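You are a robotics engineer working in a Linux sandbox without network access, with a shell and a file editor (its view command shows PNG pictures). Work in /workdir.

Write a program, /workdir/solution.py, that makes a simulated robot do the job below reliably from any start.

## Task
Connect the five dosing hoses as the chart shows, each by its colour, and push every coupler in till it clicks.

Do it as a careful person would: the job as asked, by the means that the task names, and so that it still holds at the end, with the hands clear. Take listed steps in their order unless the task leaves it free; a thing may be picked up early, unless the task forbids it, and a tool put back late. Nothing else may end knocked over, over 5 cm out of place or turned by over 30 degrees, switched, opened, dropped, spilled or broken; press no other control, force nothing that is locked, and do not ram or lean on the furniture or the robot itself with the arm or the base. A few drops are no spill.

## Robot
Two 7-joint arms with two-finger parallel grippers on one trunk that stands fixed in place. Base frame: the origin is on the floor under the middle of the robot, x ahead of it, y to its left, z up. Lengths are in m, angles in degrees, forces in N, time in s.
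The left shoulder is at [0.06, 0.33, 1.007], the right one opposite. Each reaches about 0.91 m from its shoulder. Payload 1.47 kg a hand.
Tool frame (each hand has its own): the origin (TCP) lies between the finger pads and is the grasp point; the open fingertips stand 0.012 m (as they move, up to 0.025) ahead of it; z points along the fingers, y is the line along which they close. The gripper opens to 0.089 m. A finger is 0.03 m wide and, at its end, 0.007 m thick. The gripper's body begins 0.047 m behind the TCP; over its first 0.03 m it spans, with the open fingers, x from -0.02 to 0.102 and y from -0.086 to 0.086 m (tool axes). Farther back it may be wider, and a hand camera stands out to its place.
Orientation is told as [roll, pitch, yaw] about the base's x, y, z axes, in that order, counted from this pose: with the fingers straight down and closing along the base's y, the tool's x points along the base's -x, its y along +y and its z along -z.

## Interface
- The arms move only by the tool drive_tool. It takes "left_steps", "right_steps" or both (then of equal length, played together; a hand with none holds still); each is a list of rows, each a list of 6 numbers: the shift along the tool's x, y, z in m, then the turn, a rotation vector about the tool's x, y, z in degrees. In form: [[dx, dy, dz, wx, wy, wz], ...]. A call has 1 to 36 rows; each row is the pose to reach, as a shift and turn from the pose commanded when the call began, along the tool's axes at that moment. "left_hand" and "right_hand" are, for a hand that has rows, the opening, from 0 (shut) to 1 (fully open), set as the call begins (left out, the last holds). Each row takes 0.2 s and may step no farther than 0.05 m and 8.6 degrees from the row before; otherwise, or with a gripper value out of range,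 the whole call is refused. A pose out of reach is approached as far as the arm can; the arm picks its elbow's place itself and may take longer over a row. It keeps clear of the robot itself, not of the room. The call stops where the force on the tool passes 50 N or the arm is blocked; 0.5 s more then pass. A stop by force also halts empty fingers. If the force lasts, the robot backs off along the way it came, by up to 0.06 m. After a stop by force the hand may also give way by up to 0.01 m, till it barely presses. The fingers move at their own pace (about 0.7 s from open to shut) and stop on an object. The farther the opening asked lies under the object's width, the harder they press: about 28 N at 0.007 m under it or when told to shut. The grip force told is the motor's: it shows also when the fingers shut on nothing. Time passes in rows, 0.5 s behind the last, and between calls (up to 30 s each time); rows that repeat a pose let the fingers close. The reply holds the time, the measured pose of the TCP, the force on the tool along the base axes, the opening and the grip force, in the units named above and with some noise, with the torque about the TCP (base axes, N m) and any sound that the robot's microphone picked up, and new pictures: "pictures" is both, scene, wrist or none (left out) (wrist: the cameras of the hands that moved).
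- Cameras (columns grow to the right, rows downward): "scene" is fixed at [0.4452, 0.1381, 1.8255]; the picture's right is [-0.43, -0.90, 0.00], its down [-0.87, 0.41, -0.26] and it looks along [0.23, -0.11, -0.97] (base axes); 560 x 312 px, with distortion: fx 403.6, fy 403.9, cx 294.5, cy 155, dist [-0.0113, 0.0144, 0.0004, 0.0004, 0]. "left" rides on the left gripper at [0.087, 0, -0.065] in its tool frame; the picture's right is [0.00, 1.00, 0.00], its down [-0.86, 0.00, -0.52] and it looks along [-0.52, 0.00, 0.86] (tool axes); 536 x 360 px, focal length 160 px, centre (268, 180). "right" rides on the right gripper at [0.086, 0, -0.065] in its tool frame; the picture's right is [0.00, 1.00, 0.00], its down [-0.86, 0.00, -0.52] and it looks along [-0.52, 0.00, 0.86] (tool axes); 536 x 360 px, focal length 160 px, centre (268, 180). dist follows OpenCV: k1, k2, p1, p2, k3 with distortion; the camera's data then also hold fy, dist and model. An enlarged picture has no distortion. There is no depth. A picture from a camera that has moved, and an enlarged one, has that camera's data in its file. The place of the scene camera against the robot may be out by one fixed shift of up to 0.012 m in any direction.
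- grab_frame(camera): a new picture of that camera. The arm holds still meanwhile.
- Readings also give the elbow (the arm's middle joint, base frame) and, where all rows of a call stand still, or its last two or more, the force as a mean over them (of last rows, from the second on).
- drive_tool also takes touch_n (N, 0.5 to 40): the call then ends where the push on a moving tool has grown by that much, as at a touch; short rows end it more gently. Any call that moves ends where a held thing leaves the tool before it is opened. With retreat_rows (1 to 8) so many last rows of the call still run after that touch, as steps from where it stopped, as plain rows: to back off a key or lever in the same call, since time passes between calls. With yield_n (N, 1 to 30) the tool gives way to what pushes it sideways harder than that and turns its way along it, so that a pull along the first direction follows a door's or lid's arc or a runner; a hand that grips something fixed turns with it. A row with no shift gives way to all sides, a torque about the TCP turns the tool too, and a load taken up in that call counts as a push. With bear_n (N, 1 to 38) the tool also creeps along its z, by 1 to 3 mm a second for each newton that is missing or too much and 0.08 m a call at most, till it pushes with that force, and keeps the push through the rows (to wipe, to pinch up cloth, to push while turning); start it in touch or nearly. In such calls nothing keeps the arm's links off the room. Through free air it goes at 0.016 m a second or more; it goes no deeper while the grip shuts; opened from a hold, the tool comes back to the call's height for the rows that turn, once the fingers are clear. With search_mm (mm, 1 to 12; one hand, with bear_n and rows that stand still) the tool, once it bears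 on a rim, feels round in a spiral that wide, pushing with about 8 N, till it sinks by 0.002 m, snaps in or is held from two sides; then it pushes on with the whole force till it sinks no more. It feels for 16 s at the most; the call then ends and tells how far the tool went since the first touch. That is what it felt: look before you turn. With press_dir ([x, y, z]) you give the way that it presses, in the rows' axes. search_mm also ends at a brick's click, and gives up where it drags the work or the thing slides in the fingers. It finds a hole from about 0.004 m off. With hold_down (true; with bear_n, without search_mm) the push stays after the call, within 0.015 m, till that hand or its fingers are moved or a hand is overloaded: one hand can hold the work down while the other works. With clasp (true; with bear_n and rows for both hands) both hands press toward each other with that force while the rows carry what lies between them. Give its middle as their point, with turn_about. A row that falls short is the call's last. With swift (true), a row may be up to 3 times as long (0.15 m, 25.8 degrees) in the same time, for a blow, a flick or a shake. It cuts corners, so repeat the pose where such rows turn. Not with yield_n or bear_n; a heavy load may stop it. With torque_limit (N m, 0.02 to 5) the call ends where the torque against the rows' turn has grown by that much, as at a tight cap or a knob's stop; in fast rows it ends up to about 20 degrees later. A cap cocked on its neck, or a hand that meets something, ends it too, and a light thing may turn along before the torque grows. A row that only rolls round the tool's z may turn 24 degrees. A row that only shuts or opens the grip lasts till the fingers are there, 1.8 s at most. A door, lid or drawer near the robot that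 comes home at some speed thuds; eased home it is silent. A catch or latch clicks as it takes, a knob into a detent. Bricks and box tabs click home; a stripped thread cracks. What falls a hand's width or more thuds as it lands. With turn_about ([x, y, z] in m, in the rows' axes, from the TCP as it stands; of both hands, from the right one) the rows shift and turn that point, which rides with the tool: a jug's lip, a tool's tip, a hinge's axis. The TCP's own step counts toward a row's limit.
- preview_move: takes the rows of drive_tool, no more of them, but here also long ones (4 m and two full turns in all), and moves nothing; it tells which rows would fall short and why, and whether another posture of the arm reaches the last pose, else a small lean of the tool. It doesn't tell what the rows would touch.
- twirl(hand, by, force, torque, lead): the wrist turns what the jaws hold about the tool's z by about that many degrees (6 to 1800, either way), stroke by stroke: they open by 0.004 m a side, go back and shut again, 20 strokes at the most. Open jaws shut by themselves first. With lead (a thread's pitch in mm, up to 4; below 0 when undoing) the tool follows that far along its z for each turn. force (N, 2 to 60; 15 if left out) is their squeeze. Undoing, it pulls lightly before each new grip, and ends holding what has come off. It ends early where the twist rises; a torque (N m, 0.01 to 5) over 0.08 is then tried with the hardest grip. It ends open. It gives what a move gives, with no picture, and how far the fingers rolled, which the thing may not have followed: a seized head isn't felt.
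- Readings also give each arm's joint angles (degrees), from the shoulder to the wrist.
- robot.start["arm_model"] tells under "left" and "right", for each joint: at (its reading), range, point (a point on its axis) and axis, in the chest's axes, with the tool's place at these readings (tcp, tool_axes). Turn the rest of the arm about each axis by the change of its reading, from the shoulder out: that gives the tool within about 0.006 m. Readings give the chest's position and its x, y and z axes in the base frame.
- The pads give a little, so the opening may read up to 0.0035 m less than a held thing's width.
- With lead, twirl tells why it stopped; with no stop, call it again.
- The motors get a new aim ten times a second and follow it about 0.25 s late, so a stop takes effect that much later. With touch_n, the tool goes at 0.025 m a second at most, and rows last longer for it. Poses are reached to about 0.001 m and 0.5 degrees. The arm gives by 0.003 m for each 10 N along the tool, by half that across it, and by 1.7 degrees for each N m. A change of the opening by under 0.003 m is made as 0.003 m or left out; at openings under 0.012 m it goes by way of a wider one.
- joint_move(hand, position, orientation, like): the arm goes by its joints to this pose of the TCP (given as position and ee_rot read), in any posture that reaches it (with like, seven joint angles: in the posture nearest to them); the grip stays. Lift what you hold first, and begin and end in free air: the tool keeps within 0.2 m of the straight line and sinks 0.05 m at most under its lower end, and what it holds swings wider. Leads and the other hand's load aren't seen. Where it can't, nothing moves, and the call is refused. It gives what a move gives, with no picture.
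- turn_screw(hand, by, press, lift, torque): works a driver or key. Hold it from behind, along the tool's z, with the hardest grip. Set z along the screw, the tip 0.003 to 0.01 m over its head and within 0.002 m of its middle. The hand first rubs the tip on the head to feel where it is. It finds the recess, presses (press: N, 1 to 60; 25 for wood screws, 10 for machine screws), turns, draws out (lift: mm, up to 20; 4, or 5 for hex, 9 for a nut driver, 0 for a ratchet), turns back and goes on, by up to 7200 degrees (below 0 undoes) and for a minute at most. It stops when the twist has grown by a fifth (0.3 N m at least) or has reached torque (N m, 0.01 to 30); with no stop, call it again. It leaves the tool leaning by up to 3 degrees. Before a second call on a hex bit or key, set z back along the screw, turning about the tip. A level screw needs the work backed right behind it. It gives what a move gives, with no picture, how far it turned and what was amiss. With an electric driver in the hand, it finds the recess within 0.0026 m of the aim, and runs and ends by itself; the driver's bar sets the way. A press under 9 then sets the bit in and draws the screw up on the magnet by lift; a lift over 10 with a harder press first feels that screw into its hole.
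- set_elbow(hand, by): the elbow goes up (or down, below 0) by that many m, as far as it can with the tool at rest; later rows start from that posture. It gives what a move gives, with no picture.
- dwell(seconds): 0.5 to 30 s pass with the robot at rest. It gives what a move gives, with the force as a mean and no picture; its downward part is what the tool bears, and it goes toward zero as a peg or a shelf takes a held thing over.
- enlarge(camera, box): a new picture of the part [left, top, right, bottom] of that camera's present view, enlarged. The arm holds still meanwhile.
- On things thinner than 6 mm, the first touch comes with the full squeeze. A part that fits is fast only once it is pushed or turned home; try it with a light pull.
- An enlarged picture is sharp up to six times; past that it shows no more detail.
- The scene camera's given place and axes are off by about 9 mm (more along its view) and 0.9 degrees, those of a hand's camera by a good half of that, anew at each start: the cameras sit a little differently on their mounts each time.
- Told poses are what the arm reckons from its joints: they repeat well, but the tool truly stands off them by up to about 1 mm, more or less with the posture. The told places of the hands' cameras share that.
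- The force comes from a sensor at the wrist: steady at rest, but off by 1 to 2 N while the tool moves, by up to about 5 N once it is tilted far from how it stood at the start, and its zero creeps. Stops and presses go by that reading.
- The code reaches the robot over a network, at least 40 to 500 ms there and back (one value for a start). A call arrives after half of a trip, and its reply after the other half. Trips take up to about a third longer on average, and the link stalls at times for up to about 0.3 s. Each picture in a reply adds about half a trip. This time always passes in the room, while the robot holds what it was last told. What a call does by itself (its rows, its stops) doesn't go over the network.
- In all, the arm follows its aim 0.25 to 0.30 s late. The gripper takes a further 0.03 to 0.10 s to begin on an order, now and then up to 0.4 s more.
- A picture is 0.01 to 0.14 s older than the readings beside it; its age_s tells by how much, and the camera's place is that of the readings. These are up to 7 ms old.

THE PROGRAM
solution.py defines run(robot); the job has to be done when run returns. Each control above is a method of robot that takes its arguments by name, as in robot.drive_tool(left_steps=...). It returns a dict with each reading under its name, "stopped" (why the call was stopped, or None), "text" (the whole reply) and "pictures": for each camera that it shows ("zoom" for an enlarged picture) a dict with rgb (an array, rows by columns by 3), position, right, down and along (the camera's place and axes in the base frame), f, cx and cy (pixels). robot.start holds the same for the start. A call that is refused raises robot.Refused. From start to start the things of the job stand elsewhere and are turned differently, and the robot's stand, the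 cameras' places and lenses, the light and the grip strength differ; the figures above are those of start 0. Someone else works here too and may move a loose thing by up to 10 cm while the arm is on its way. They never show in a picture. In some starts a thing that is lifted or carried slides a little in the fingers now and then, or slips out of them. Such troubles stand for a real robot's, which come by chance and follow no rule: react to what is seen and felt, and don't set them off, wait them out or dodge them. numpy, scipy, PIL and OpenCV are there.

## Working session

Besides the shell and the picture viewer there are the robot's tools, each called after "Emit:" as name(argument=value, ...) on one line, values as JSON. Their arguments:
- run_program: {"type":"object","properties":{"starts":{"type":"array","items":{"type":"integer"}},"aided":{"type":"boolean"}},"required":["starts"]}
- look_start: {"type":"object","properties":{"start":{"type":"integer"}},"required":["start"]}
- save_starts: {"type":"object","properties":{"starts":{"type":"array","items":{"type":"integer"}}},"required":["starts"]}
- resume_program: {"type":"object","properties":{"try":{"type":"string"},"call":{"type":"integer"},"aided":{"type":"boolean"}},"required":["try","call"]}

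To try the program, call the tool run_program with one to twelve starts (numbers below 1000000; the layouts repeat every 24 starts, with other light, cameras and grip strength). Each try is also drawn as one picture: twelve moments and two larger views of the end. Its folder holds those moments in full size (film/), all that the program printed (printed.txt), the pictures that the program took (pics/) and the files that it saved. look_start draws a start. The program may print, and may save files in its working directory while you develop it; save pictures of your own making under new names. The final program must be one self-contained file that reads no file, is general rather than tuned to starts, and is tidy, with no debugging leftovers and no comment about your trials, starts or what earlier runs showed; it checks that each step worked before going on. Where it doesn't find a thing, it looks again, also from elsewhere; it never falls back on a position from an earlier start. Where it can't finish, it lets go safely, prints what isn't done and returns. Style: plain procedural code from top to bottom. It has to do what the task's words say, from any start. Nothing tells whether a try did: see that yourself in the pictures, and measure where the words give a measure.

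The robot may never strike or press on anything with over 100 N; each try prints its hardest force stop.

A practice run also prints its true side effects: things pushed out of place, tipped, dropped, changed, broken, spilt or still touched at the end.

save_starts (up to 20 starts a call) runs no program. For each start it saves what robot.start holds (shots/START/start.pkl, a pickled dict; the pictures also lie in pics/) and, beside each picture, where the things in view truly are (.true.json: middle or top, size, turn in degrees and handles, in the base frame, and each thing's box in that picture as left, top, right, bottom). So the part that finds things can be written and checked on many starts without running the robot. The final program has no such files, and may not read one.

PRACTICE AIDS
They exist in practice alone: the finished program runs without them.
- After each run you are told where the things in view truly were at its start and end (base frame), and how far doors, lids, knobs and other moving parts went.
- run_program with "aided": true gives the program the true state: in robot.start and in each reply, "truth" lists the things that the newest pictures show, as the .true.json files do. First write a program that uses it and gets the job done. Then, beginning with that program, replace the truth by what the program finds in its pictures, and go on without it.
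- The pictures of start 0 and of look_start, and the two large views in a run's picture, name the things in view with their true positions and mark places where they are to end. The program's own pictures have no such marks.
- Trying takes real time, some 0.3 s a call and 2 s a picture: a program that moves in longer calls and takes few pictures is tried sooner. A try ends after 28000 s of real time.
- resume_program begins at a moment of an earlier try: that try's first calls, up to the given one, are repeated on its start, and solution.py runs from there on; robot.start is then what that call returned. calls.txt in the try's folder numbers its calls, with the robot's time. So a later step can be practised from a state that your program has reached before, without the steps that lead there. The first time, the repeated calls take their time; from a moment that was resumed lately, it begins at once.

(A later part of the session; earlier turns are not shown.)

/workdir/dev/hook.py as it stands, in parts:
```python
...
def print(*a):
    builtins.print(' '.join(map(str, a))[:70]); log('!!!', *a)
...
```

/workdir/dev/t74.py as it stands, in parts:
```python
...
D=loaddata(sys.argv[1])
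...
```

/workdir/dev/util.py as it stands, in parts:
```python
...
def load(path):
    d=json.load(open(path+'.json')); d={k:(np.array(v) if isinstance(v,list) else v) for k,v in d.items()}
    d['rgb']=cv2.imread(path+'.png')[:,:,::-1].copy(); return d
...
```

View /workdir/dev/chart1011.png

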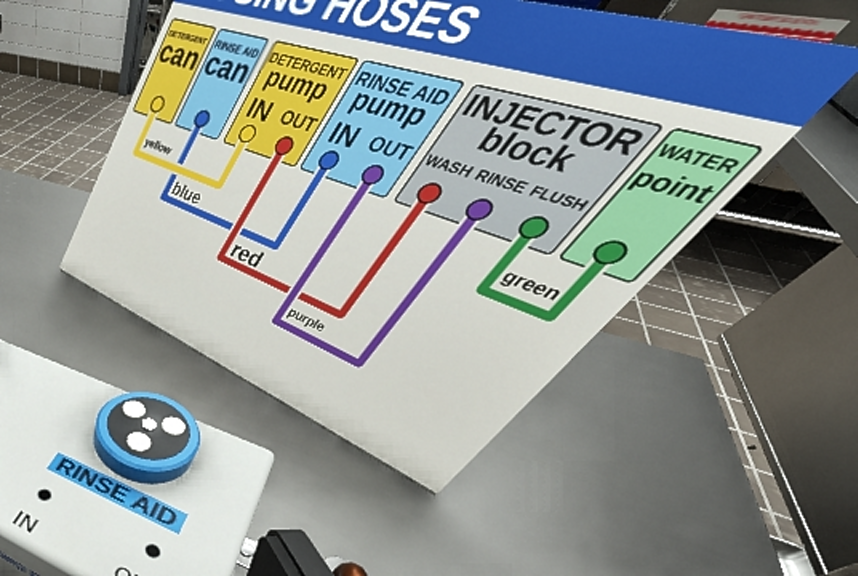

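Emit:
run_program(starts=[2020,2021,2022,2023,2024,2025,2026,2027,2028,2029,2030,2031])

```text
start 2020: the program ran to its end; ended at 629 s after 406 calls; force stops 0; side effects: none; picture: runs/041_start2020/film.png
truly, at the start (base frame, m): blue dosing hose middle [0.607, -0.004, 0.744]; blue coupler middle [0.595, 0.259, 0.748], turned -27.0 degrees; blue coupler middle [0.618, -0.266, 0.748], turned -25.0 degrees; green dosing hose middle [0.665, -0.31, 0.744]; green coupler middle [0.655, -0.162, 0.748], turned -23.0 degrees; green coupler middle [0.675, -0.457, 0.748], turned -8.0 degrees; red dosing hose middle [0.585, -0.258, 0.744]; red coupler middle [0.586, -0.045, 0.748], turned 3.0 degrees; red coupler middle [0.584, -0.471, 0.748], turned -1.0 degrees; yellow dosing hose middle [0.644, 0.157, 0.744]; yellow coupler middle [0.653, 0.39, 0.748], turned 11.0 degrees; yellow coupler middle [0.634, -0.076, 0.748], turned 27.0 degrees; purple dosing hose middle [0.574, 0.226, 0.744]; purple coupler middle [0.572, 0.399, 0.748], turned -16.0 degrees; purple coupler middle [0.576, 0.053, 0.748], turned -15.0 degrees
truly, at the end (base frame, m): blue dosing hose middle [0.731, 0.044, 0.979]; blue coupler middle [0.715, 0.214, 0.909], turned -6.0 degrees; blue coupler middle [0.726, -0.084, 0.823], turned 168.0 degrees; green dosing hose middle [0.734, -0.416, 0.891]; green coupler middle [0.73, -0.378, 0.798], turned 26.0 degrees; green coupler middle [0.73, -0.466, 0.823], turned -170.0 degrees; red dosing hose middle [0.733, -0.141, 0.899]; red coupler middle [0.726, 0.004, 0.823], turned -17.0 degrees; red coupler middle [0.73, -0.272, 0.798], turned 132.0 degrees; yellow dosing hose middle [0.749, 0.205, 0.963]; yellow coupler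 middle [0.75, 0.353, 0.909], turned 93.0 degrees; yellow coupler middle [0.726, 0.076, 0.823], turned -176.0 degrees; purple dosing hose middle [0.732, -0.246, 0.895]; purple coupler middle [0.726, -0.156, 0.823], turned 42.0 degrees; purple coupler middle [0.73, -0.325, 0.798], turned -180.0 degrees; cutlery polisher stop button middle [0.564, 0.57, 0.77], slid to -0.0 (shut 0.0, open 0.004)
truly, parts that move: cutlery polisher stop button slides from 0 (shut) to 4 (open) mm: -0 at the start, -0 to -0 on the way, -0 at the end
All five hoses are connected.

start 2021: the program ran to its end; ended at 753 s after 434 calls; force stops 0; side effects: none; picture: runs/041_start2021/film.png
truly, at the start (base frame, m): blue dosing hose middle [0.614, -0.103, 0.744]; blue coupler middle [0.607, 0.16, 0.748], turned -28.0 degrees; blue coupler middle [0.62, -0.366, 0.748], turned -26.0 degrees; green dosing hose middle [0.643, -0.315, 0.744]; green coupler middle [0.647, -0.167, 0.748], turned -29.0 degrees; green coupler middle [0.638, -0.463, 0.748], turned -14.0 degrees; red dosing hose middle [0.578, -0.247, 0.744]; red coupler middle [0.566, -0.034, 0.748], turned 7.0 degrees; red coupler middle [0.59, -0.459, 0.748], turned 3.0 degrees; yellow dosing hose middle [0.625, 0.173, 0.744]; yellow coupler middle [0.617, 0.406, 0.748], turned 15.0 degrees; yellow coupler middle [0.634, -0.06, 0.748], turned 31.0 degrees; purple dosing hose middle [0.567, 0.225, 0.744]; purple coupler middle [0.573, 0.398, 0.748], turned -19.0 degrees; purple coupler middle [0.561, 0.052, 0.748], turned -18.0 degrees; rinse aid jerrycan middle [0.775, 0.215, 0.823], turned -90.0 degrees
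truly, at the end (base frame, m): blue dosing hose middle [0.735, 0.045, 0.979]; blue coupler middle [0.733, 0.215, 0.909], turned -6.0 degrees; blue coupler middle [0.726, -0.084, 0.823], turned 167.0 degrees; green dosing hose middle [0.734, -0.417, 0.891]; green coupler middle [0.73, -0.378, 0.798], turned 26.0 degrees; green coupler middle [0.73, -0.465, 0.823], turned 171.0 degrees; red dosing hose middle [0.732, -0.14, 0.9]; red coupler middle [0.726, 0.004, 0.823], turned -21.0 degrees; red coupler middle [0.73, -0.272, 0.799], turned 155.0 degrees; yellow dosing hose middle [0.741, 0.19, 0.968]; yellow coupler middle [0.742, 0.339, 0.909], turned 0.0 degrees; yellow coupler middle [0.726, 0.076, 0.823], turned 135.0 degrees; purple dosing hose middle [0.731, -0.248, 0.896]; purple coupler middle [0.726, -0.157, 0.823], turned 40.0 degrees; purple coupler middle [0.73, -0.325, 0.798], turned 177.0 degrees; cutlery polisher stop button middle [0.564, 0.57, 0.77], slid to -0.0 (shut 0.0, open 0.004)
truly, parts that move: cutlery polisher stop button slides from 0 (shut) to 4 (open) mm: -0 at the start, -0 to -0 on the way, -0 at the end
yellow hose: the yellow coupler no longer lies where it was
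All five hoses are connected.

start 2022: the program ran to its end; ended at 595 s after 398 calls; force stops 0; side effects: none; picture: runs/041_start2022/film.png
truly, at the start (base frame, m): blue dosing hose middle [0.6, 0.049, 0.744]; blue coupler middle [0.599, 0.312, 0.748], turned -29.0 degrees; blue coupler middle [0.6, -0.214, 0.748], turned -27.0 degrees; green dosing hose middle [0.662, -0.295, 0.744]; green coupler middle [0.664, -0.147, 0.748], turned -28.0 degrees; green coupler middle [0.658, -0.443, 0.748], turned -13.0 degrees; red dosing hose middle [0.572, -0.2, 0.744]; red coupler middle [0.561, 0.012, 0.748], turned 6.0 degrees; red coupler middle [0.584, -0.413, 0.748], turned 3.0 degrees; yellow dosing hose middle [0.646, 0.23, 0.744]; yellow coupler middle [0.635, 0.463, 0.748], turned 16.0 degrees; yellow coupler middle [0.658, -0.003, 0.748], turned 32.0 degrees; purple dosing hose middle [0.571, 0.276, 0.744]; purple coupler middle [0.584, 0.448, 0.748], turned -21.0 degrees; purple coupler middle [0.559, 0.103, 0.748], turned -20.0 degrees
truly, at the end (base frame, m): blue dosing hose middle [0.726, 0.082, 0.983]; blue coupler middle [0.702, 0.242, 0.909], turned -11.0 degrees; blue coupler middle [0.726, -0.034, 0.823], turned 147.0 degrees; green dosing hose middle [0.734, -0.366, 0.891]; green coupler middle [0.73, -0.328, 0.798], turned 21.0 degrees; green coupler middle [0.73, -0.416, 0.824], turned -162.0 degrees; red dosing hose middle [0.733, -0.092, 0.899]; red coupler middle [0.726, 0.053, 0.823], turned -41.0 degrees; red coupler middle [0.73, -0.222, 0.798], turned 153.0 degrees; yellow dosing hose middle [0.729, 0.245, 0.967]; yellow coupler middle [0.72, 0.397, 0.909], turned -16.0 degrees; yellow coupler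 middle [0.727, 0.126, 0.825], turned 167.0 degrees; purple dosing hose middle [0.732, -0.196, 0.896]; purple coupler middle [0.726, -0.106, 0.823], turned 43.0 degrees; purple coupler middle [0.73, -0.275, 0.798], turned -179.0 degrees; cutlery polisher stop button middle [0.564, 0.62, 0.77], slid to -0.0 (shut 0.0, open 0.004)
truly, parts that move: cutlery polisher stop button slides from 0 (shut) to 4 (open) mm: -0 at the start, -0 to -0 on the way, -0 at the end
All five hoses are connected.

start 2023: the program ran to its end; ended at 713 s after 401 calls; force stops 0; side effects: none; picture: runs/041_start2023/film.png
truly, at the start (base frame, m): blue dosing hose middle [0.615, 0.029, 0.744]; blue coupler middle [0.604, 0.292, 0.748], turned -27.0 degrees; blue coupler middle [0.624, -0.233, 0.748], turned -25.0 degrees; green dosing hose middle [0.664, -0.241, 0.744]; green coupler middle [0.656, -0.093, 0.748], turned -24.0 degrees; green coupler middle [0.671, -0.389, 0.748], turned -9.0 degrees; red dosing hose middle [0.571, -0.148, 0.744]; red coupler middle [0.566, 0.065, 0.748], turned 5.0 degrees; red coupler middle [0.575, -0.361, 0.748], turned 1.0 degrees; yellow dosing hose middle [0.643, 0.217, 0.744]; yellow coupler middle [0.628, 0.449, 0.748], turned 17.0 degrees; yellow coupler middle [0.658, -0.016, 0.748], turned 33.0 degrees; purple dosing hose middle [0.562, 0.334, 0.744]; purple coupler middle [0.56, 0.507, 0.748], turned -16.0 degrees; purple coupler middle [0.564, 0.161, 0.748], turned -15.0 degrees; rinse aid jerrycan middle [0.734, 0.32, 0.823], turned -91.0 degrees
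truly, at the end (base frame, m): blue dosing hose middle [0.718, 0.148, 0.977]; blue coupler middle [0.692, 0.321, 0.909], turned -29.0 degrees; blue coupler middle [0.727, 0.016, 0.823], turned 131.0 degrees; green dosing hose middle [0.734, -0.315, 0.891]; green coupler middle [0.73, -0.278, 0.798], turned 8.0 degrees; green coupler middle [0.73, -0.365, 0.823], turned -150.0 degrees; red dosing hose middle [0.732, -0.04, 0.899]; red coupler middle [0.726, 0.104, 0.823], turned -18.0 degrees; red coupler middle [0.73, -0.172, 0.798], turned 119.0 degrees; yellow dosing hose middle [0.751, 0.297, 0.964]; yellow coupler middle [0.768, 0.451, 0.909], turned -5.0 degrees; yellow coupler middle [0.727, 0.176, 0.823], turned 146.0 degrees; purple dosing hose middle [0.732, -0.146, 0.896]; purple coupler middle [0.726, -0.056, 0.823], turned 49.0 degrees; purple coupler middle [0.73, -0.225, 0.798], turned -160.0 degrees
truly, parts that move: cutlery polisher stop button slides from 0 (shut) to 4 (open) mm: -0 at the start, -0 to -0 on the way, -0 at the end
All five hoses are connected.

start 2024: the program ran to its end; ended at 720 s after 491 calls; force stops 0; side effects: none; picture: runs/041_start2024/film.png
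truly, at the start (base frame, m): blue dosing hose middle [0.61, -0.13, 0.744]; blue coupler middle [0.599, 0.133, 0.748], turned -27.0 degrees; blue coupler middle [0.62, -0.392, 0.748], turned -25.0 degrees; green dosing hose middle [0.631, -0.389, 0.744]; green coupler middle [0.639, -0.241, 0.748], turned -31.0 degrees; green coupler middle [0.621, -0.537, 0.748], turned -16.0 degrees; red dosing hose middle [0.574, -0.307, 0.744]; red coupler middle [0.566, -0.094, 0.748], turned 5.0 degrees; red coupler middle [0.582, -0.519, 0.748], turned 2.0 degrees; yellow dosing hose middle [0.641, 0.098, 0.744]; yellow coupler middle [0.635, 0.331, 0.748], turned 15.0 degrees; yellow coupler middle [0.649, -0.135, 0.748], turned 29.0 degrees; purple dosing hose middle [0.582, 0.159, 0.744]; purple coupler middle [0.589, 0.332, 0.748], turned -19.0 degrees; purple coupler middle [0.577, -0.013, 0.748], turned -18.0 degrees; rinse aid jerrycan middle [0.754, 0.156, 0.823], turned -101.0 degrees
truly, at the end (base frame, m): blue dosing hose middle [0.728, -0.005, 0.98]; blue coupler middle [0.713, 0.163, 0.909], turned -10.0 degrees; blue coupler middle [0.727, -0.134, 0.823], turned 159.0 degrees; green dosing hose middle [0.734, -0.466, 0.891]; green coupler middle [0.73, -0.428, 0.798], turned 27.0 degrees; green coupler middle [0.73, -0.515, 0.823], turned 171.0 degrees; red dosing hose middle [0.729, -0.19, 0.899]; red coupler middle [0.726, -0.046, 0.823], turned 14.0 degrees; red coupler middle [0.73, -0.322, 0.798], turned 85.0 degrees; yellow dosing hose middle [0.727, 0.143, 0.967]; yellow coupler middle [0.714, 0.293, 0.909], turned -7.0 degrees; yellow coupler middle [0.727, 0.026, 0.823], turned 178.0 degrees; purple dosing hose middle [0.736, -0.297, 0.895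]; purple coupler middle [0.727, -0.206, 0.823], turned 40.0 degrees; purple coupler middle [0.73, -0.375, 0.798], turned 177.0 degrees; cutlery polisher stop button middle [0.564, 0.52, 0.77], slid to -0.0 (shut 0.0, open 0.004)
truly, parts that move: cutlery polisher stop button slides from 0 (shut) to 4 (open) mm: -0 at the start, -0 to -0 on the way, -0 at the end
blue hose: the fingers met something beside it
blue hose: the coupler did not come up with the fingers
blue hose: the fingers have no room at the blue coupler
All five hoses are connected.

start 2025: the program ran to its end; ended at 684 s after 453 calls; force stops 0; side effects: none; picture: runs/041_start2025/film.png
truly, at the start (base frame, m): blue dosing hose middle [0.618, 0.107, 0.744]; blue coupler middle [0.614, 0.37, 0.748], turned 1.0 degrees; blue coupler middle [0.62, -0.156, 0.748], turned -25.0 degrees; green dosing hose middle [0.662, -0.19, 0.744]; green coupler middle [0.659, -0.042, 0.748], turned -26.0 degrees; green coupler middle [0.663, -0.338, 0.748], turned -11.0 degrees; red dosing hose middle [0.599, -0.093, 0.744]; red coupler middle [0.574, 0.119, 0.748], turned 10.0 degrees; red coupler middle [0.624, -0.304, 0.748], turned 7.0 degrees; yellow dosing hose middle [0.629, 0.309, 0.744]; yellow coupler middle [0.629, 0.542, 0.748], turned 7.0 degrees; yellow coupler middle [0.631, 0.076, 0.748], turned 26.0 degrees; purple dosing hose middle [0.574, 0.392, 0.744]; purple coupler middle [0.583, 0.564, 0.748], turned -20.0 degrees; purple coupler middle [0.565, 0.219, 0.748], turned -19.0 degrees
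truly, at the end (base frame, m): blue dosing hose middle [0.732, 0.196, 0.98]; blue coupler middle [0.733, 0.365, 0.909], turned -1.0 degrees; blue coupler middle [0.726, 0.066, 0.823], turned 100.0 degrees; green dosing hose middle [0.733, -0.266, 0.891]; green coupler middle [0.73, -0.228, 0.798], turned 28.0 degrees; green coupler middle [0.73, -0.316, 0.823], turned -150.0 degrees; red dosing hose middle [0.73, 0.009, 0.899]; red coupler middle [0.726, 0.154, 0.823], turned -13.0 degrees; red coupler middle [0.73, -0.122, 0.798], turned 133.0 degrees; yellow dosing hose middle [0.732, 0.349, 0.964]; yellow coupler middle [0.72, 0.505, 0.909], turned -20.0 degrees; yellow coupler middle [0.726, 0.226, 0.823], turned 145.0 degrees; purple dosing hose middle [0.731, -0.096, 0.896]; purple coupler middle [0.73, -0.175, 0.798], turned -150.0 degrees; cutlery polisher stop button middle [0.564, 0.72, 0.77], slid to -0.0 (shut 0.0, open 0.004); cutlery polisher start button middle [0.564, 0.8, 0.77], slid to -0.0 (shut 0.0, open 0.004)
truly, parts that move: cutlery polisher stop button slides from 0 (shut) to 4 (open) mm: -0 at the start, -0 to -0 on the way, -0 at the end; cutlery polisher start button slides from 0 (shut) to 4 (open) mm: -0 at the start, -0 to -0 on the way, -0 at the end
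blue hose: the coupler did not come up with the fingers
All five hoses are connected.

start 2026: the program ran to its end; ended at 593 s after 417 calls; force stops 0; side effects: none; picture: runs/041_start2026/film.png
truly, at the start (base frame, m): blue dosing hose middle [0.604, 0.009, 0.744]; blue coupler middle [0.608, 0.273, 0.748], turned -81.0 degrees; blue coupler middle [0.599, -0.253, 0.748], turned -23.0 degrees; green dosing hose middle [0.647, -0.255, 0.744]; green coupler middle [0.657, -0.108, 0.748], turned -31.0 degrees; green coupler middle [0.636, -0.403, 0.748], turned -16.0 degrees; red dosing hose middle [0.578, -0.21, 0.744]; red coupler middle [0.578, 0.003, 0.748], turned -7.0 degrees; red coupler middle [0.578, -0.423, 0.748], turned -11.0 degrees; yellow dosing hose middle [0.659, 0.197, 0.744]; yellow coupler middle [0.676, 0.43, 0.748], turned 9.0 degrees; yellow coupler middle [0.642, -0.035, 0.748], turned 23.0 degrees; purple dosing hose middle [0.594, 0.247, 0.744]; purple coupler middle [0.61, 0.419, 0.748], turned -23.0 degrees; purple coupler middle [0.578, 0.075, 0.748], turned -22.0 degrees; rinse aid jerrycan middle [0.778, 0.253, 0.823], turned -85.0 degrees
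truly, at the end (base frame, m): blue dosing hose middle [0.737, 0.085, 0.982]; blue coupler middle [0.736, 0.249, 0.909], turned -20.0 degrees; blue coupler middle [0.727, -0.034, 0.824], turned 125.0 degrees; green dosing hose middle [0.735, -0.366, 0.891]; green coupler middle [0.73, -0.328, 0.798], turned 30.0 degrees; green coupler middle [0.73, -0.415, 0.823], turned 175.0 degrees; red dosing hose middle [0.728, -0.091, 0.899]; red coupler middle [0.726, 0.053, 0.823], turned -15.0 degrees; red coupler middle [0.73, -0.222, 0.798], turned 110.0 degrees; yellow dosing hose middle [0.771, 0.25, 0.954]; yellow coupler middle [0.745, 0.391, 0.909], turned 35.0 degrees; yellow coupler middle [0.726, 0.126, 0.823], turned -170.0 degrees; purple dosing hose middle [0.735, -0.197, 0.895]; purple coupler middle [0.727, -0.106, 0.823], turned 45.0 degrees; purple coupler middle [0.73, -0.275, 0.798], turned 175.0 degrees; cutlery polisher stop button middle [0.564, 0.62, 0.77], slid to -0.0 (shut 0.0, open 0.004)
truly, parts that move: cutlery polisher stop button slides from 0 (shut) to 4 (open) mm: -0 at the start, -0 to -0 on the way, -0 at the end
All five hoses are connected.

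start 2027: the program ran to its end; ended at 818 s after 449 calls; force stops 0; side effects: none; picture: runs/041_start2027/film.png
truly, at the start (base frame, m): blue dosing hose middle [0.667, 0.033, 0.744]; blue coupler middle [0.691, 0.295, 0.748], turned 18.0 degrees; blue coupler middle [0.67, -0.229, 0.748], turned 39.0 degrees; green dosing hose middle [0.668, -0.293, 0.744]; green coupler middle [0.648, -0.146, 0.748], turned 14.0 degrees; green coupler middle [0.695, -0.439, 0.748], turned 27.0 degrees; red dosing hose middle [0.577, -0.231, 0.744]; red coupler middle [0.574, -0.018, 0.748], turned 4.0 degrees; red coupler middle [0.58, -0.444, 0.748], turned 1.0 degrees; yellow dosing hose middle [0.631, 0.231, 0.744]; yellow coupler middle [0.623, 0.463, 0.748], turned 15.0 degrees; yellow coupler middle [0.639, -0.002, 0.748], turned 32.0 degrees; purple dosing hose middle [0.566, 0.275, 0.744]; purple coupler middle [0.57, 0.448, 0.748], turned -18.0 degrees; purple coupler middle [0.563, 0.102, 0.748], turned -17.0 degrees
truly, at the end (base frame, m): blue dosing hose middle [0.752, 0.095, 0.979]; blue coupler middle [0.759, 0.266, 0.909], turned -6.0 degrees; blue coupler middle [0.726, -0.034, 0.823], turned 127.0 degrees; green dosing hose middle [0.735, -0.365, 0.891]; green coupler middle [0.73, -0.328, 0.798], turned 32.0 degrees; green coupler middle [0.73, -0.415, 0.823], turned 176.0 degrees; red dosing hose middle [0.733, -0.091, 0.899]; red coupler middle [0.726, 0.054, 0.823], turned -16.0 degrees; red coupler middle [0.73, -0.222, 0.798], turned 121.0 degrees; yellow dosing hose middle [0.742, 0.249, 0.964]; yellow coupler middle [0.752, 0.404, 0.909], turned 2.0 degrees; yellow coupler middle [0.726, 0.126, 0.823], turned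 134.0 degrees; purple dosing hose middle [0.731, -0.196, 0.896]; purple coupler middle [0.726, -0.106, 0.823], turned 44.0 degrees; purple coupler middle [0.73, -0.275, 0.798], turned 180.0 degrees; cutlery polisher stop button middle [0.564, 0.62, 0.77], slid to -0.0 (shut 0.0, open 0.004)
truly, parts that move: cutlery polisher stop button slides from 0 (shut) to 4 (open) mm: -0 at the start, -0 to -0 on the way, -0 at the end
All five hoses are connected.

start 2028: the program ran to its end; ended at 559 s after 399 calls; force stops 0; side effects: none; picture: runs/041_start2028/film.png
truly, at the start (base frame, m): blue dosing hose middle [0.607, 0.037, 0.744]; blue coupler middle [0.611, 0.3, 0.748], turned -31.0 degrees; blue coupler middle [0.601, -0.226, 0.748], turned -28.0 degrees; green dosing hose middle [0.654, -0.164, 0.744]; green coupler middle [0.663, -0.016, 0.748], turned -31.0 degrees; green coupler middle [0.643, -0.312, 0.748], turned -16.0 degrees; red dosing hose middle [0.575, -0.11, 0.744]; red coupler middle [0.577, 0.103, 0.748], turned 3.0 degrees; red coupler middle [0.572, -0.323, 0.748], turned -1.0 degrees; yellow dosing hose middle [0.644, 0.333, 0.744]; yellow coupler middle [0.638, 0.566, 0.748], turned 15.0 degrees; yellow coupler middle [0.651, 0.1, 0.748], turned 31.0 degrees; purple dosing hose middle [0.574, 0.379, 0.744]; purple coupler middle [0.58, 0.552, 0.748], turned -19.0 degrees; purple coupler middle [0.569, 0.206, 0.748], turned -18.0 degrees
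truly, at the end (base frame, m): blue dosing hose middle [0.738, 0.192, 0.98]; blue coupler middle [0.738, 0.36, 0.909], turned -2.0 degrees; blue coupler middle [0.726, 0.066, 0.823], turned 105.0 degrees; green dosing hose middle [0.735, -0.265, 0.891]; green coupler middle [0.73, -0.228, 0.798], turned 35.0 degrees; green coupler middle [0.73, -0.315, 0.823], turned -179.0 degrees; red dosing hose middle [0.731, 0.009, 0.899]; red coupler middle [0.726, 0.153, 0.823], turned -10.0 degrees; red coupler middle [0.73, -0.122, 0.798], turned 127.0 degrees; yellow dosing hose middle [0.747, 0.34, 0.967]; yellow coupler middle [0.757, 0.488, 0.909], turned 8.0 degrees; yellow coupler middle [0.727, 0.226, 0.823], turned 144.0 degrees; purple dosing hose middle [0.732, -0.096, 0.896]; purple coupler middle [0.726, -0.006, 0.823], turned 31.0 degrees; purple coupler middle [0.73, -0.175, 0.798], turned -154.0 degrees; cutlery polisher stop button middle [0.564, 0.72, 0.77], slid to -0.0 (shut 0.0, open 0.004)
truly, parts that move: cutlery polisher stop button slides from 0 (shut) to 4 (open) mm: -0 at the start, -0 to -0 on the way, -0 at the end
All five hoses are connected.

start 2029: the program ran to its end; ended at 787 s after 470 calls; force stops 0; side effects: none; picture: runs/041_start2029/film.png
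truly, at the start (base frame, m): blue dosing hose middle [0.613, 0.01, 0.744]; blue coupler middle [0.613, 0.273, 0.748], turned -34.0 degrees; blue coupler middle [0.613, -0.253, 0.748], turned -31.0 degrees; green dosing hose middle [0.671, -0.294, 0.744]; green coupler middle [0.658, -0.146, 0.748], turned -22.0 degrees; green coupler middle [0.683, -0.441, 0.748], turned -7.0 degrees; red dosing hose middle [0.569, -0.226, 0.744]; red coupler middle [0.561, -0.013, 0.748], turned 5.0 degrees; red coupler middle [0.576, -0.439, 0.748], turned 2.0 degrees; yellow dosing hose middle [0.64, 0.204, 0.744]; yellow coupler middle [0.621, 0.436, 0.748], turned 18.0 degrees; yellow coupler middle [0.661, -0.028, 0.748], turned 34.0 degrees; purple dosing hose middle [0.583, 0.288, 0.744]; purple coupler middle [0.583, 0.461, 0.748], turned -17.0 degrees; purple coupler middle [0.582, 0.115, 0.748], turned -16.0 degrees; rinse aid jerrycan middle [0.754, 0.261, 0.823], turned -89.0 degrees
truly, at the end (base frame, m): blue dosing hose middle [0.727, 0.093, 0.981]; blue coupler middle [0.71, 0.259, 0.909], turned -15.0 degrees; blue coupler middle [0.727, -0.034, 0.823], turned 169.0 degrees; green dosing hose middle [0.735, -0.365, 0.891]; green coupler middle [0.73, -0.328, 0.798], turned 24.0 degrees; green coupler middle [0.73, -0.415, 0.823], turned -154.0 degrees; red dosing hose middle [0.73, -0.091, 0.899]; red coupler middle [0.726, 0.054, 0.823], turned -16.0 degrees; red coupler middle [0.73, -0.222, 0.798], turned 116.0 degrees; yellow dosing hose middle [0.741, 0.243, 0.963]; yellow coupler middle [0.758, 0.402, 0.909], turned 3.0 degrees; yellow coupler middle [0.726, 0.126, 0.823], turned 77.0 degrees; purple dosing hose middle [0.735, -0.196, 0.895]; purple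 coupler middle [0.727, -0.106, 0.823], turned 45.0 degrees; purple coupler middle [0.73, -0.275, 0.798], turned -179.0 degrees
truly, parts that move: cutlery polisher stop button slides from 0 (shut) to 4 (open) mm: -0 at the start, -0 to -0 on the way, -0 at the end; cutlery polisher start button slides from 0 (shut) to 4 (open) mm: -0 at the start, -0 to -0 on the way, -0 at the end
purple hose: the purple coupler has slid in the fingers
All five hoses are connected.

start 2030: the program ran to its end; ended at 575 s after 385 calls; force stops 0; side effects: none; picture: runs/041_start2030/film.png
truly, at the start (base frame, m): blue dosing hose middle [0.619, -0.158, 0.744]; blue coupler middle [0.619, 0.105, 0.748], turned -30.0 degrees; blue coupler middle [0.618, -0.421, 0.748], turned -27.0 degrees; green dosing hose middle [0.648, -0.372, 0.744]; green coupler middle [0.662, -0.225, 0.748], turned -33.0 degrees; green coupler middle [0.634, -0.52, 0.748], turned -18.0 degrees; red dosing hose middle [0.576, -0.301, 0.744]; red coupler middle [0.571, -0.088, 0.748], turned 5.0 degrees; red coupler middle [0.582, -0.514, 0.748], turned 1.0 degrees; yellow dosing hose middle [0.645, 0.104, 0.744]; yellow coupler middle [0.652, 0.337, 0.748], turned 12.0 degrees; yellow coupler middle [0.639, -0.129, 0.748], turned 28.0 degrees; purple dosing hose middle [0.586, 0.17, 0.744]; purple coupler middle [0.593, 0.343, 0.748], turned -19.0 degrees; purple coupler middle [0.578, -0.003, 0.748], turned -18.0 degrees; rinse aid jerrycan middle [0.756, 0.169, 0.823], turned -91.0 degrees
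truly, at the end (base frame, m): blue dosing hose middle [0.728, -0.002, 0.978]; blue coupler middle [0.714, 0.17, 0.909], turned -13.0 degrees; blue coupler middle [0.726, -0.134, 0.823], turned 153.0 degrees; green dosing hose middle [0.736, -0.466, 0.891]; green coupler middle [0.73, -0.428, 0.798], turned 27.0 degrees; green coupler middle [0.73, -0.515, 0.823], turned 171.0 degrees; red dosing hose middle [0.729, -0.19, 0.899]; red coupler middle [0.726, -0.046, 0.823], turned 14.0 degrees; red coupler middle [0.73, -0.322, 0.798], turned 104.0 degrees; yellow dosing hose middle [0.738, 0.142, 0.967]; yellow coupler middle [0.74, 0.294, 0.909], turned -21.0 degrees; yellow coupler middle [0.727, 0.026, 0.823], turned 170.0 degrees; purple dosing hose middle [0.736, -0.296, 0.896]; purple coupler middle [0.727, -0.206, 0.823], turned 42.0 degrees; purple coupler middle [0.73, -0.375, 0.799], turned 176.0 degrees; cutlery polisher stop button middle [0.564, 0.52, 0.77], slid to -0.0 (shut 0.0, open 0.004)
truly, parts that move: cutlery polisher stop button slides from 0 (shut) to 4 (open) mm: -0 at the start, -0 to -0 on the way, -0 at the end
All five hoses are connected.

start 2031: the program ran to its end; ended at 658 s after 427 calls; force stops 0; side effects: none; picture: runs/041_start2031/film.png
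truly, at the start (base frame, m): blue dosing hose middle [0.613, -0.104, 0.744]; blue coupler middle [0.617, 0.16, 0.748], turned -30.0 degrees; blue coupler middle [0.608, -0.366, 0.748], turned -28.0 degrees; green dosing hose middle [0.661, -0.396, 0.744]; green coupler middle [0.645, -0.249, 0.748], turned -21.0 degrees; green coupler middle [0.676, -0.543, 0.748], turned -6.0 degrees; red dosing hose middle [0.589, -0.318, 0.744]; red coupler middle [0.588, -0.105, 0.748], turned 3.0 degrees; red coupler middle [0.59, -0.531, 0.748], turned 0.0 degrees; yellow dosing hose middle [0.644, 0.108, 0.744]; yellow coupler middle [0.642, 0.341, 0.748], turned 14.0 degrees; yellow coupler middle [0.646, -0.125, 0.748], turned 30.0 degrees; purple dosing hose middle [0.582, 0.185, 0.744]; purple coupler middle [0.601, 0.357, 0.748], turned -23.0 degrees; purple coupler middle [0.563, 0.013, 0.748], turned -22.0 degrees
truly, at the end (base frame, m): blue dosing hose middle [0.728, -0.012, 0.981]; blue coupler middle [0.708, 0.153, 0.909], turned -17.0 degrees; blue coupler middle [0.726, -0.134, 0.823], turned 144.0 degrees; green dosing hose middle [0.734, -0.466, 0.891]; green coupler middle [0.73, -0.428, 0.798], turned 18.0 degrees; green coupler middle [0.73, -0.516, 0.823], turned -160.0 degrees; red dosing hose middle [0.731, -0.19, 0.899]; red coupler middle [0.726, -0.046, 0.823], turned 13.0 degrees; red coupler middle [0.73, -0.322, 0.798], turned 91.0 degrees; yellow dosing hose middle [0.729, 0.148, 0.965]; yellow coupler middle [0.719, 0.302, 0.909], turned 0.0 degrees; yellow coupler middle [0.726, 0.026, 0.823], turned 158.0 degrees; purple dosing hose middle [0.73, -0.297, 0.896]; purple coupler middle [0.726, -0.206, 0.823], turned 40.0 degrees; purple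 coupler middle [0.73, -0.375, 0.798], turned -173.0 degrees; cutlery polisher stop button middle [0.564, 0.52, 0.77], slid to -0.0 (shut 0.0, open 0.004)
truly, parts that move: cutlery polisher stop button slides from 0 (shut) to 4 (open) mm: -0 at the start, -0 to -0 on the way, -0 at the end
All five hoses are connected.
```

```bash
cd /workdir && cp solution.py dev/final_041.py && cat dev/t74.py && cat > dev/t82.py <<'E'
import glob,re,pickle,numpy as np,sys
SEAT=[0.909]*2+[0.823]*4+[0.798]*3+[0.823]
rows=[]
for d in sorted(sum([glob.glob('runs/%s_start*'%r) for r in sys.argv[1:]],[])):
    try: D=pickle.load(open(d+'/data.pkl','rb'))
    except Exception: continue
    socks=D[-1]['state']['sockets']
    hist={i:[] for i in range(10)}
    for it in D:
        for t in it['truth'] or []:
            if t['name'].endswith('coupler'):
                c=np.array(t['centre']); i=np.linalg.norm(socks[:,:2]-c[:2],axis=1).argmin()
                if np.linalg.norm(socks[i,:2]-c[:2])<0.004 and i in it['state']['plugged']: hist[i].append((it['clock'],round((c[2]-SEAT[i])*1000,1)))
    for i,h in hist.items():
        if h: rows.append((h[-1][1],d.split('/')[1],i,h[0],sorted(set(x[1] for x in h))))
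z=np.array([r[0] for r in rows]); print(len(z),np.unique(z,return_counts=True))
for r in sorted(rows,reverse=True)[:25]: print(r)
E
python3 dev/t82.py 038 039 024 023 022
```

```text
exec(open('/workdir/dev/lib.py').read())
D=loaddata(sys.argv[1])
for d in D:
    T=d['truth'] or []
    print(round(d['clock']),d['kind'],[(np.round(t['centre'],4).tolist(),t.get('tilt')) for t in T if t['name']==sys.argv[2]+' coupler'],[np.round(t['centre'],3).tolist() for t in T if 'jerry' in t['name']])
577 (array([0., 1., 2.]), array([566,   9,   2]))
(np.float64(2.0), '038_start27', 7, (800.1, np.float64(2.0)), [np.float64(2.0)])
(np.float64(2.0), '022_start18', 1, (542.0, np.float64(2.0)), [np.float64(2.0)])
(np.float64(1.0), '039_start9', 8, (186.1, np.float64(1.0)), [np.float64(1.0)])
(np.float64(1.0), '039_start9', 5, (746.0, np.float64(1.0)), [np.float64(1.0)])
(np.float64(1.0), '039_start81', 9, (106.4, np.float64(1.0)), [np.float64(1.0)])
(np.float64(1.0), '039_start60', 4, (335.0, np.float64(1.0)), [np.float64(1.0)])
(np.float64(1.0), '039_start3', 2, (520.5, np.float64(1.0)), [np.float64(1.0)])
(np.float64(1.0), '038_start35', 7, (751.7, np.float64(0.0)), [np.float64(0.0), np.float64(1.0)])
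(np.float64(1.0), '023_start48', 1, (314.7, np.float64(0.0)), [np.float64(0.0), np.float64(1.0)])
(np.float64(1.0), '022_start44', 9, (122.0, np.float64(1.0)), [np.float64(1.0)])
(np.float64(1.0), '022_start39', 7, (583.9, np.float64(0.0)), [np.float64(0.0), np.float64(1.0)])
(np.float64(0.0), '039_start9', 9, (109.9, np.float64(0.0)), [np.float64(0.0)])
(np.float64(0.0), '039_start9', 7, (685.1, np.float64(0.0)), [np.float64(0.0)])
(np.float64(0.0), '039_start9', 6, (492.5, np.float64(0.0)), [np.float64(0.0)])
(np.float64(0.0), '039_start9', 4, (388.2, np.float64(0.0)), [np.float64(0.0)])
(np.float64(0.0), '039_start9', 3, (444.8, np.float64(0.0)), [np.float64(0.0)])
(np.float64(0.0), '039_start9', 2, (291.9, np.float64(0.0)), [np.float64(0.0)])
(np.float64(0.0), '039_start9', 1, (341.8, np.float64(0.0)), [np.float64(0.0)])
(np.float64(0.0), '039_start9', 0, (241.0, np.float64(0.0)), [np.float64(0.0)])
(np.float64(0.0), '039_start81', 8, (177.5, np.float64(0.0)), [np.float64(0.0)])
(np.float64(0.0), '039_start81', 7, (501.9, np.float64(0.0)), [np.float64(0.0)])
(np.float64(0.0), '039_start81', 6, (449.4, np.float64(0.0)), [np.float64(0.0)])
(np.float64(0.0), '039_start81', 5, (546.6, np.float64(0.0)), [np.float64(0.0)])
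(np.float64(0.0), '039_start81', 4, (363.4, np.float64(0.0)), [np.float64(0.0)])
(np.float64(0.0), '039_start81', 3, (408.8, np.float64(0.0)), [np.float64(0.0)])
```

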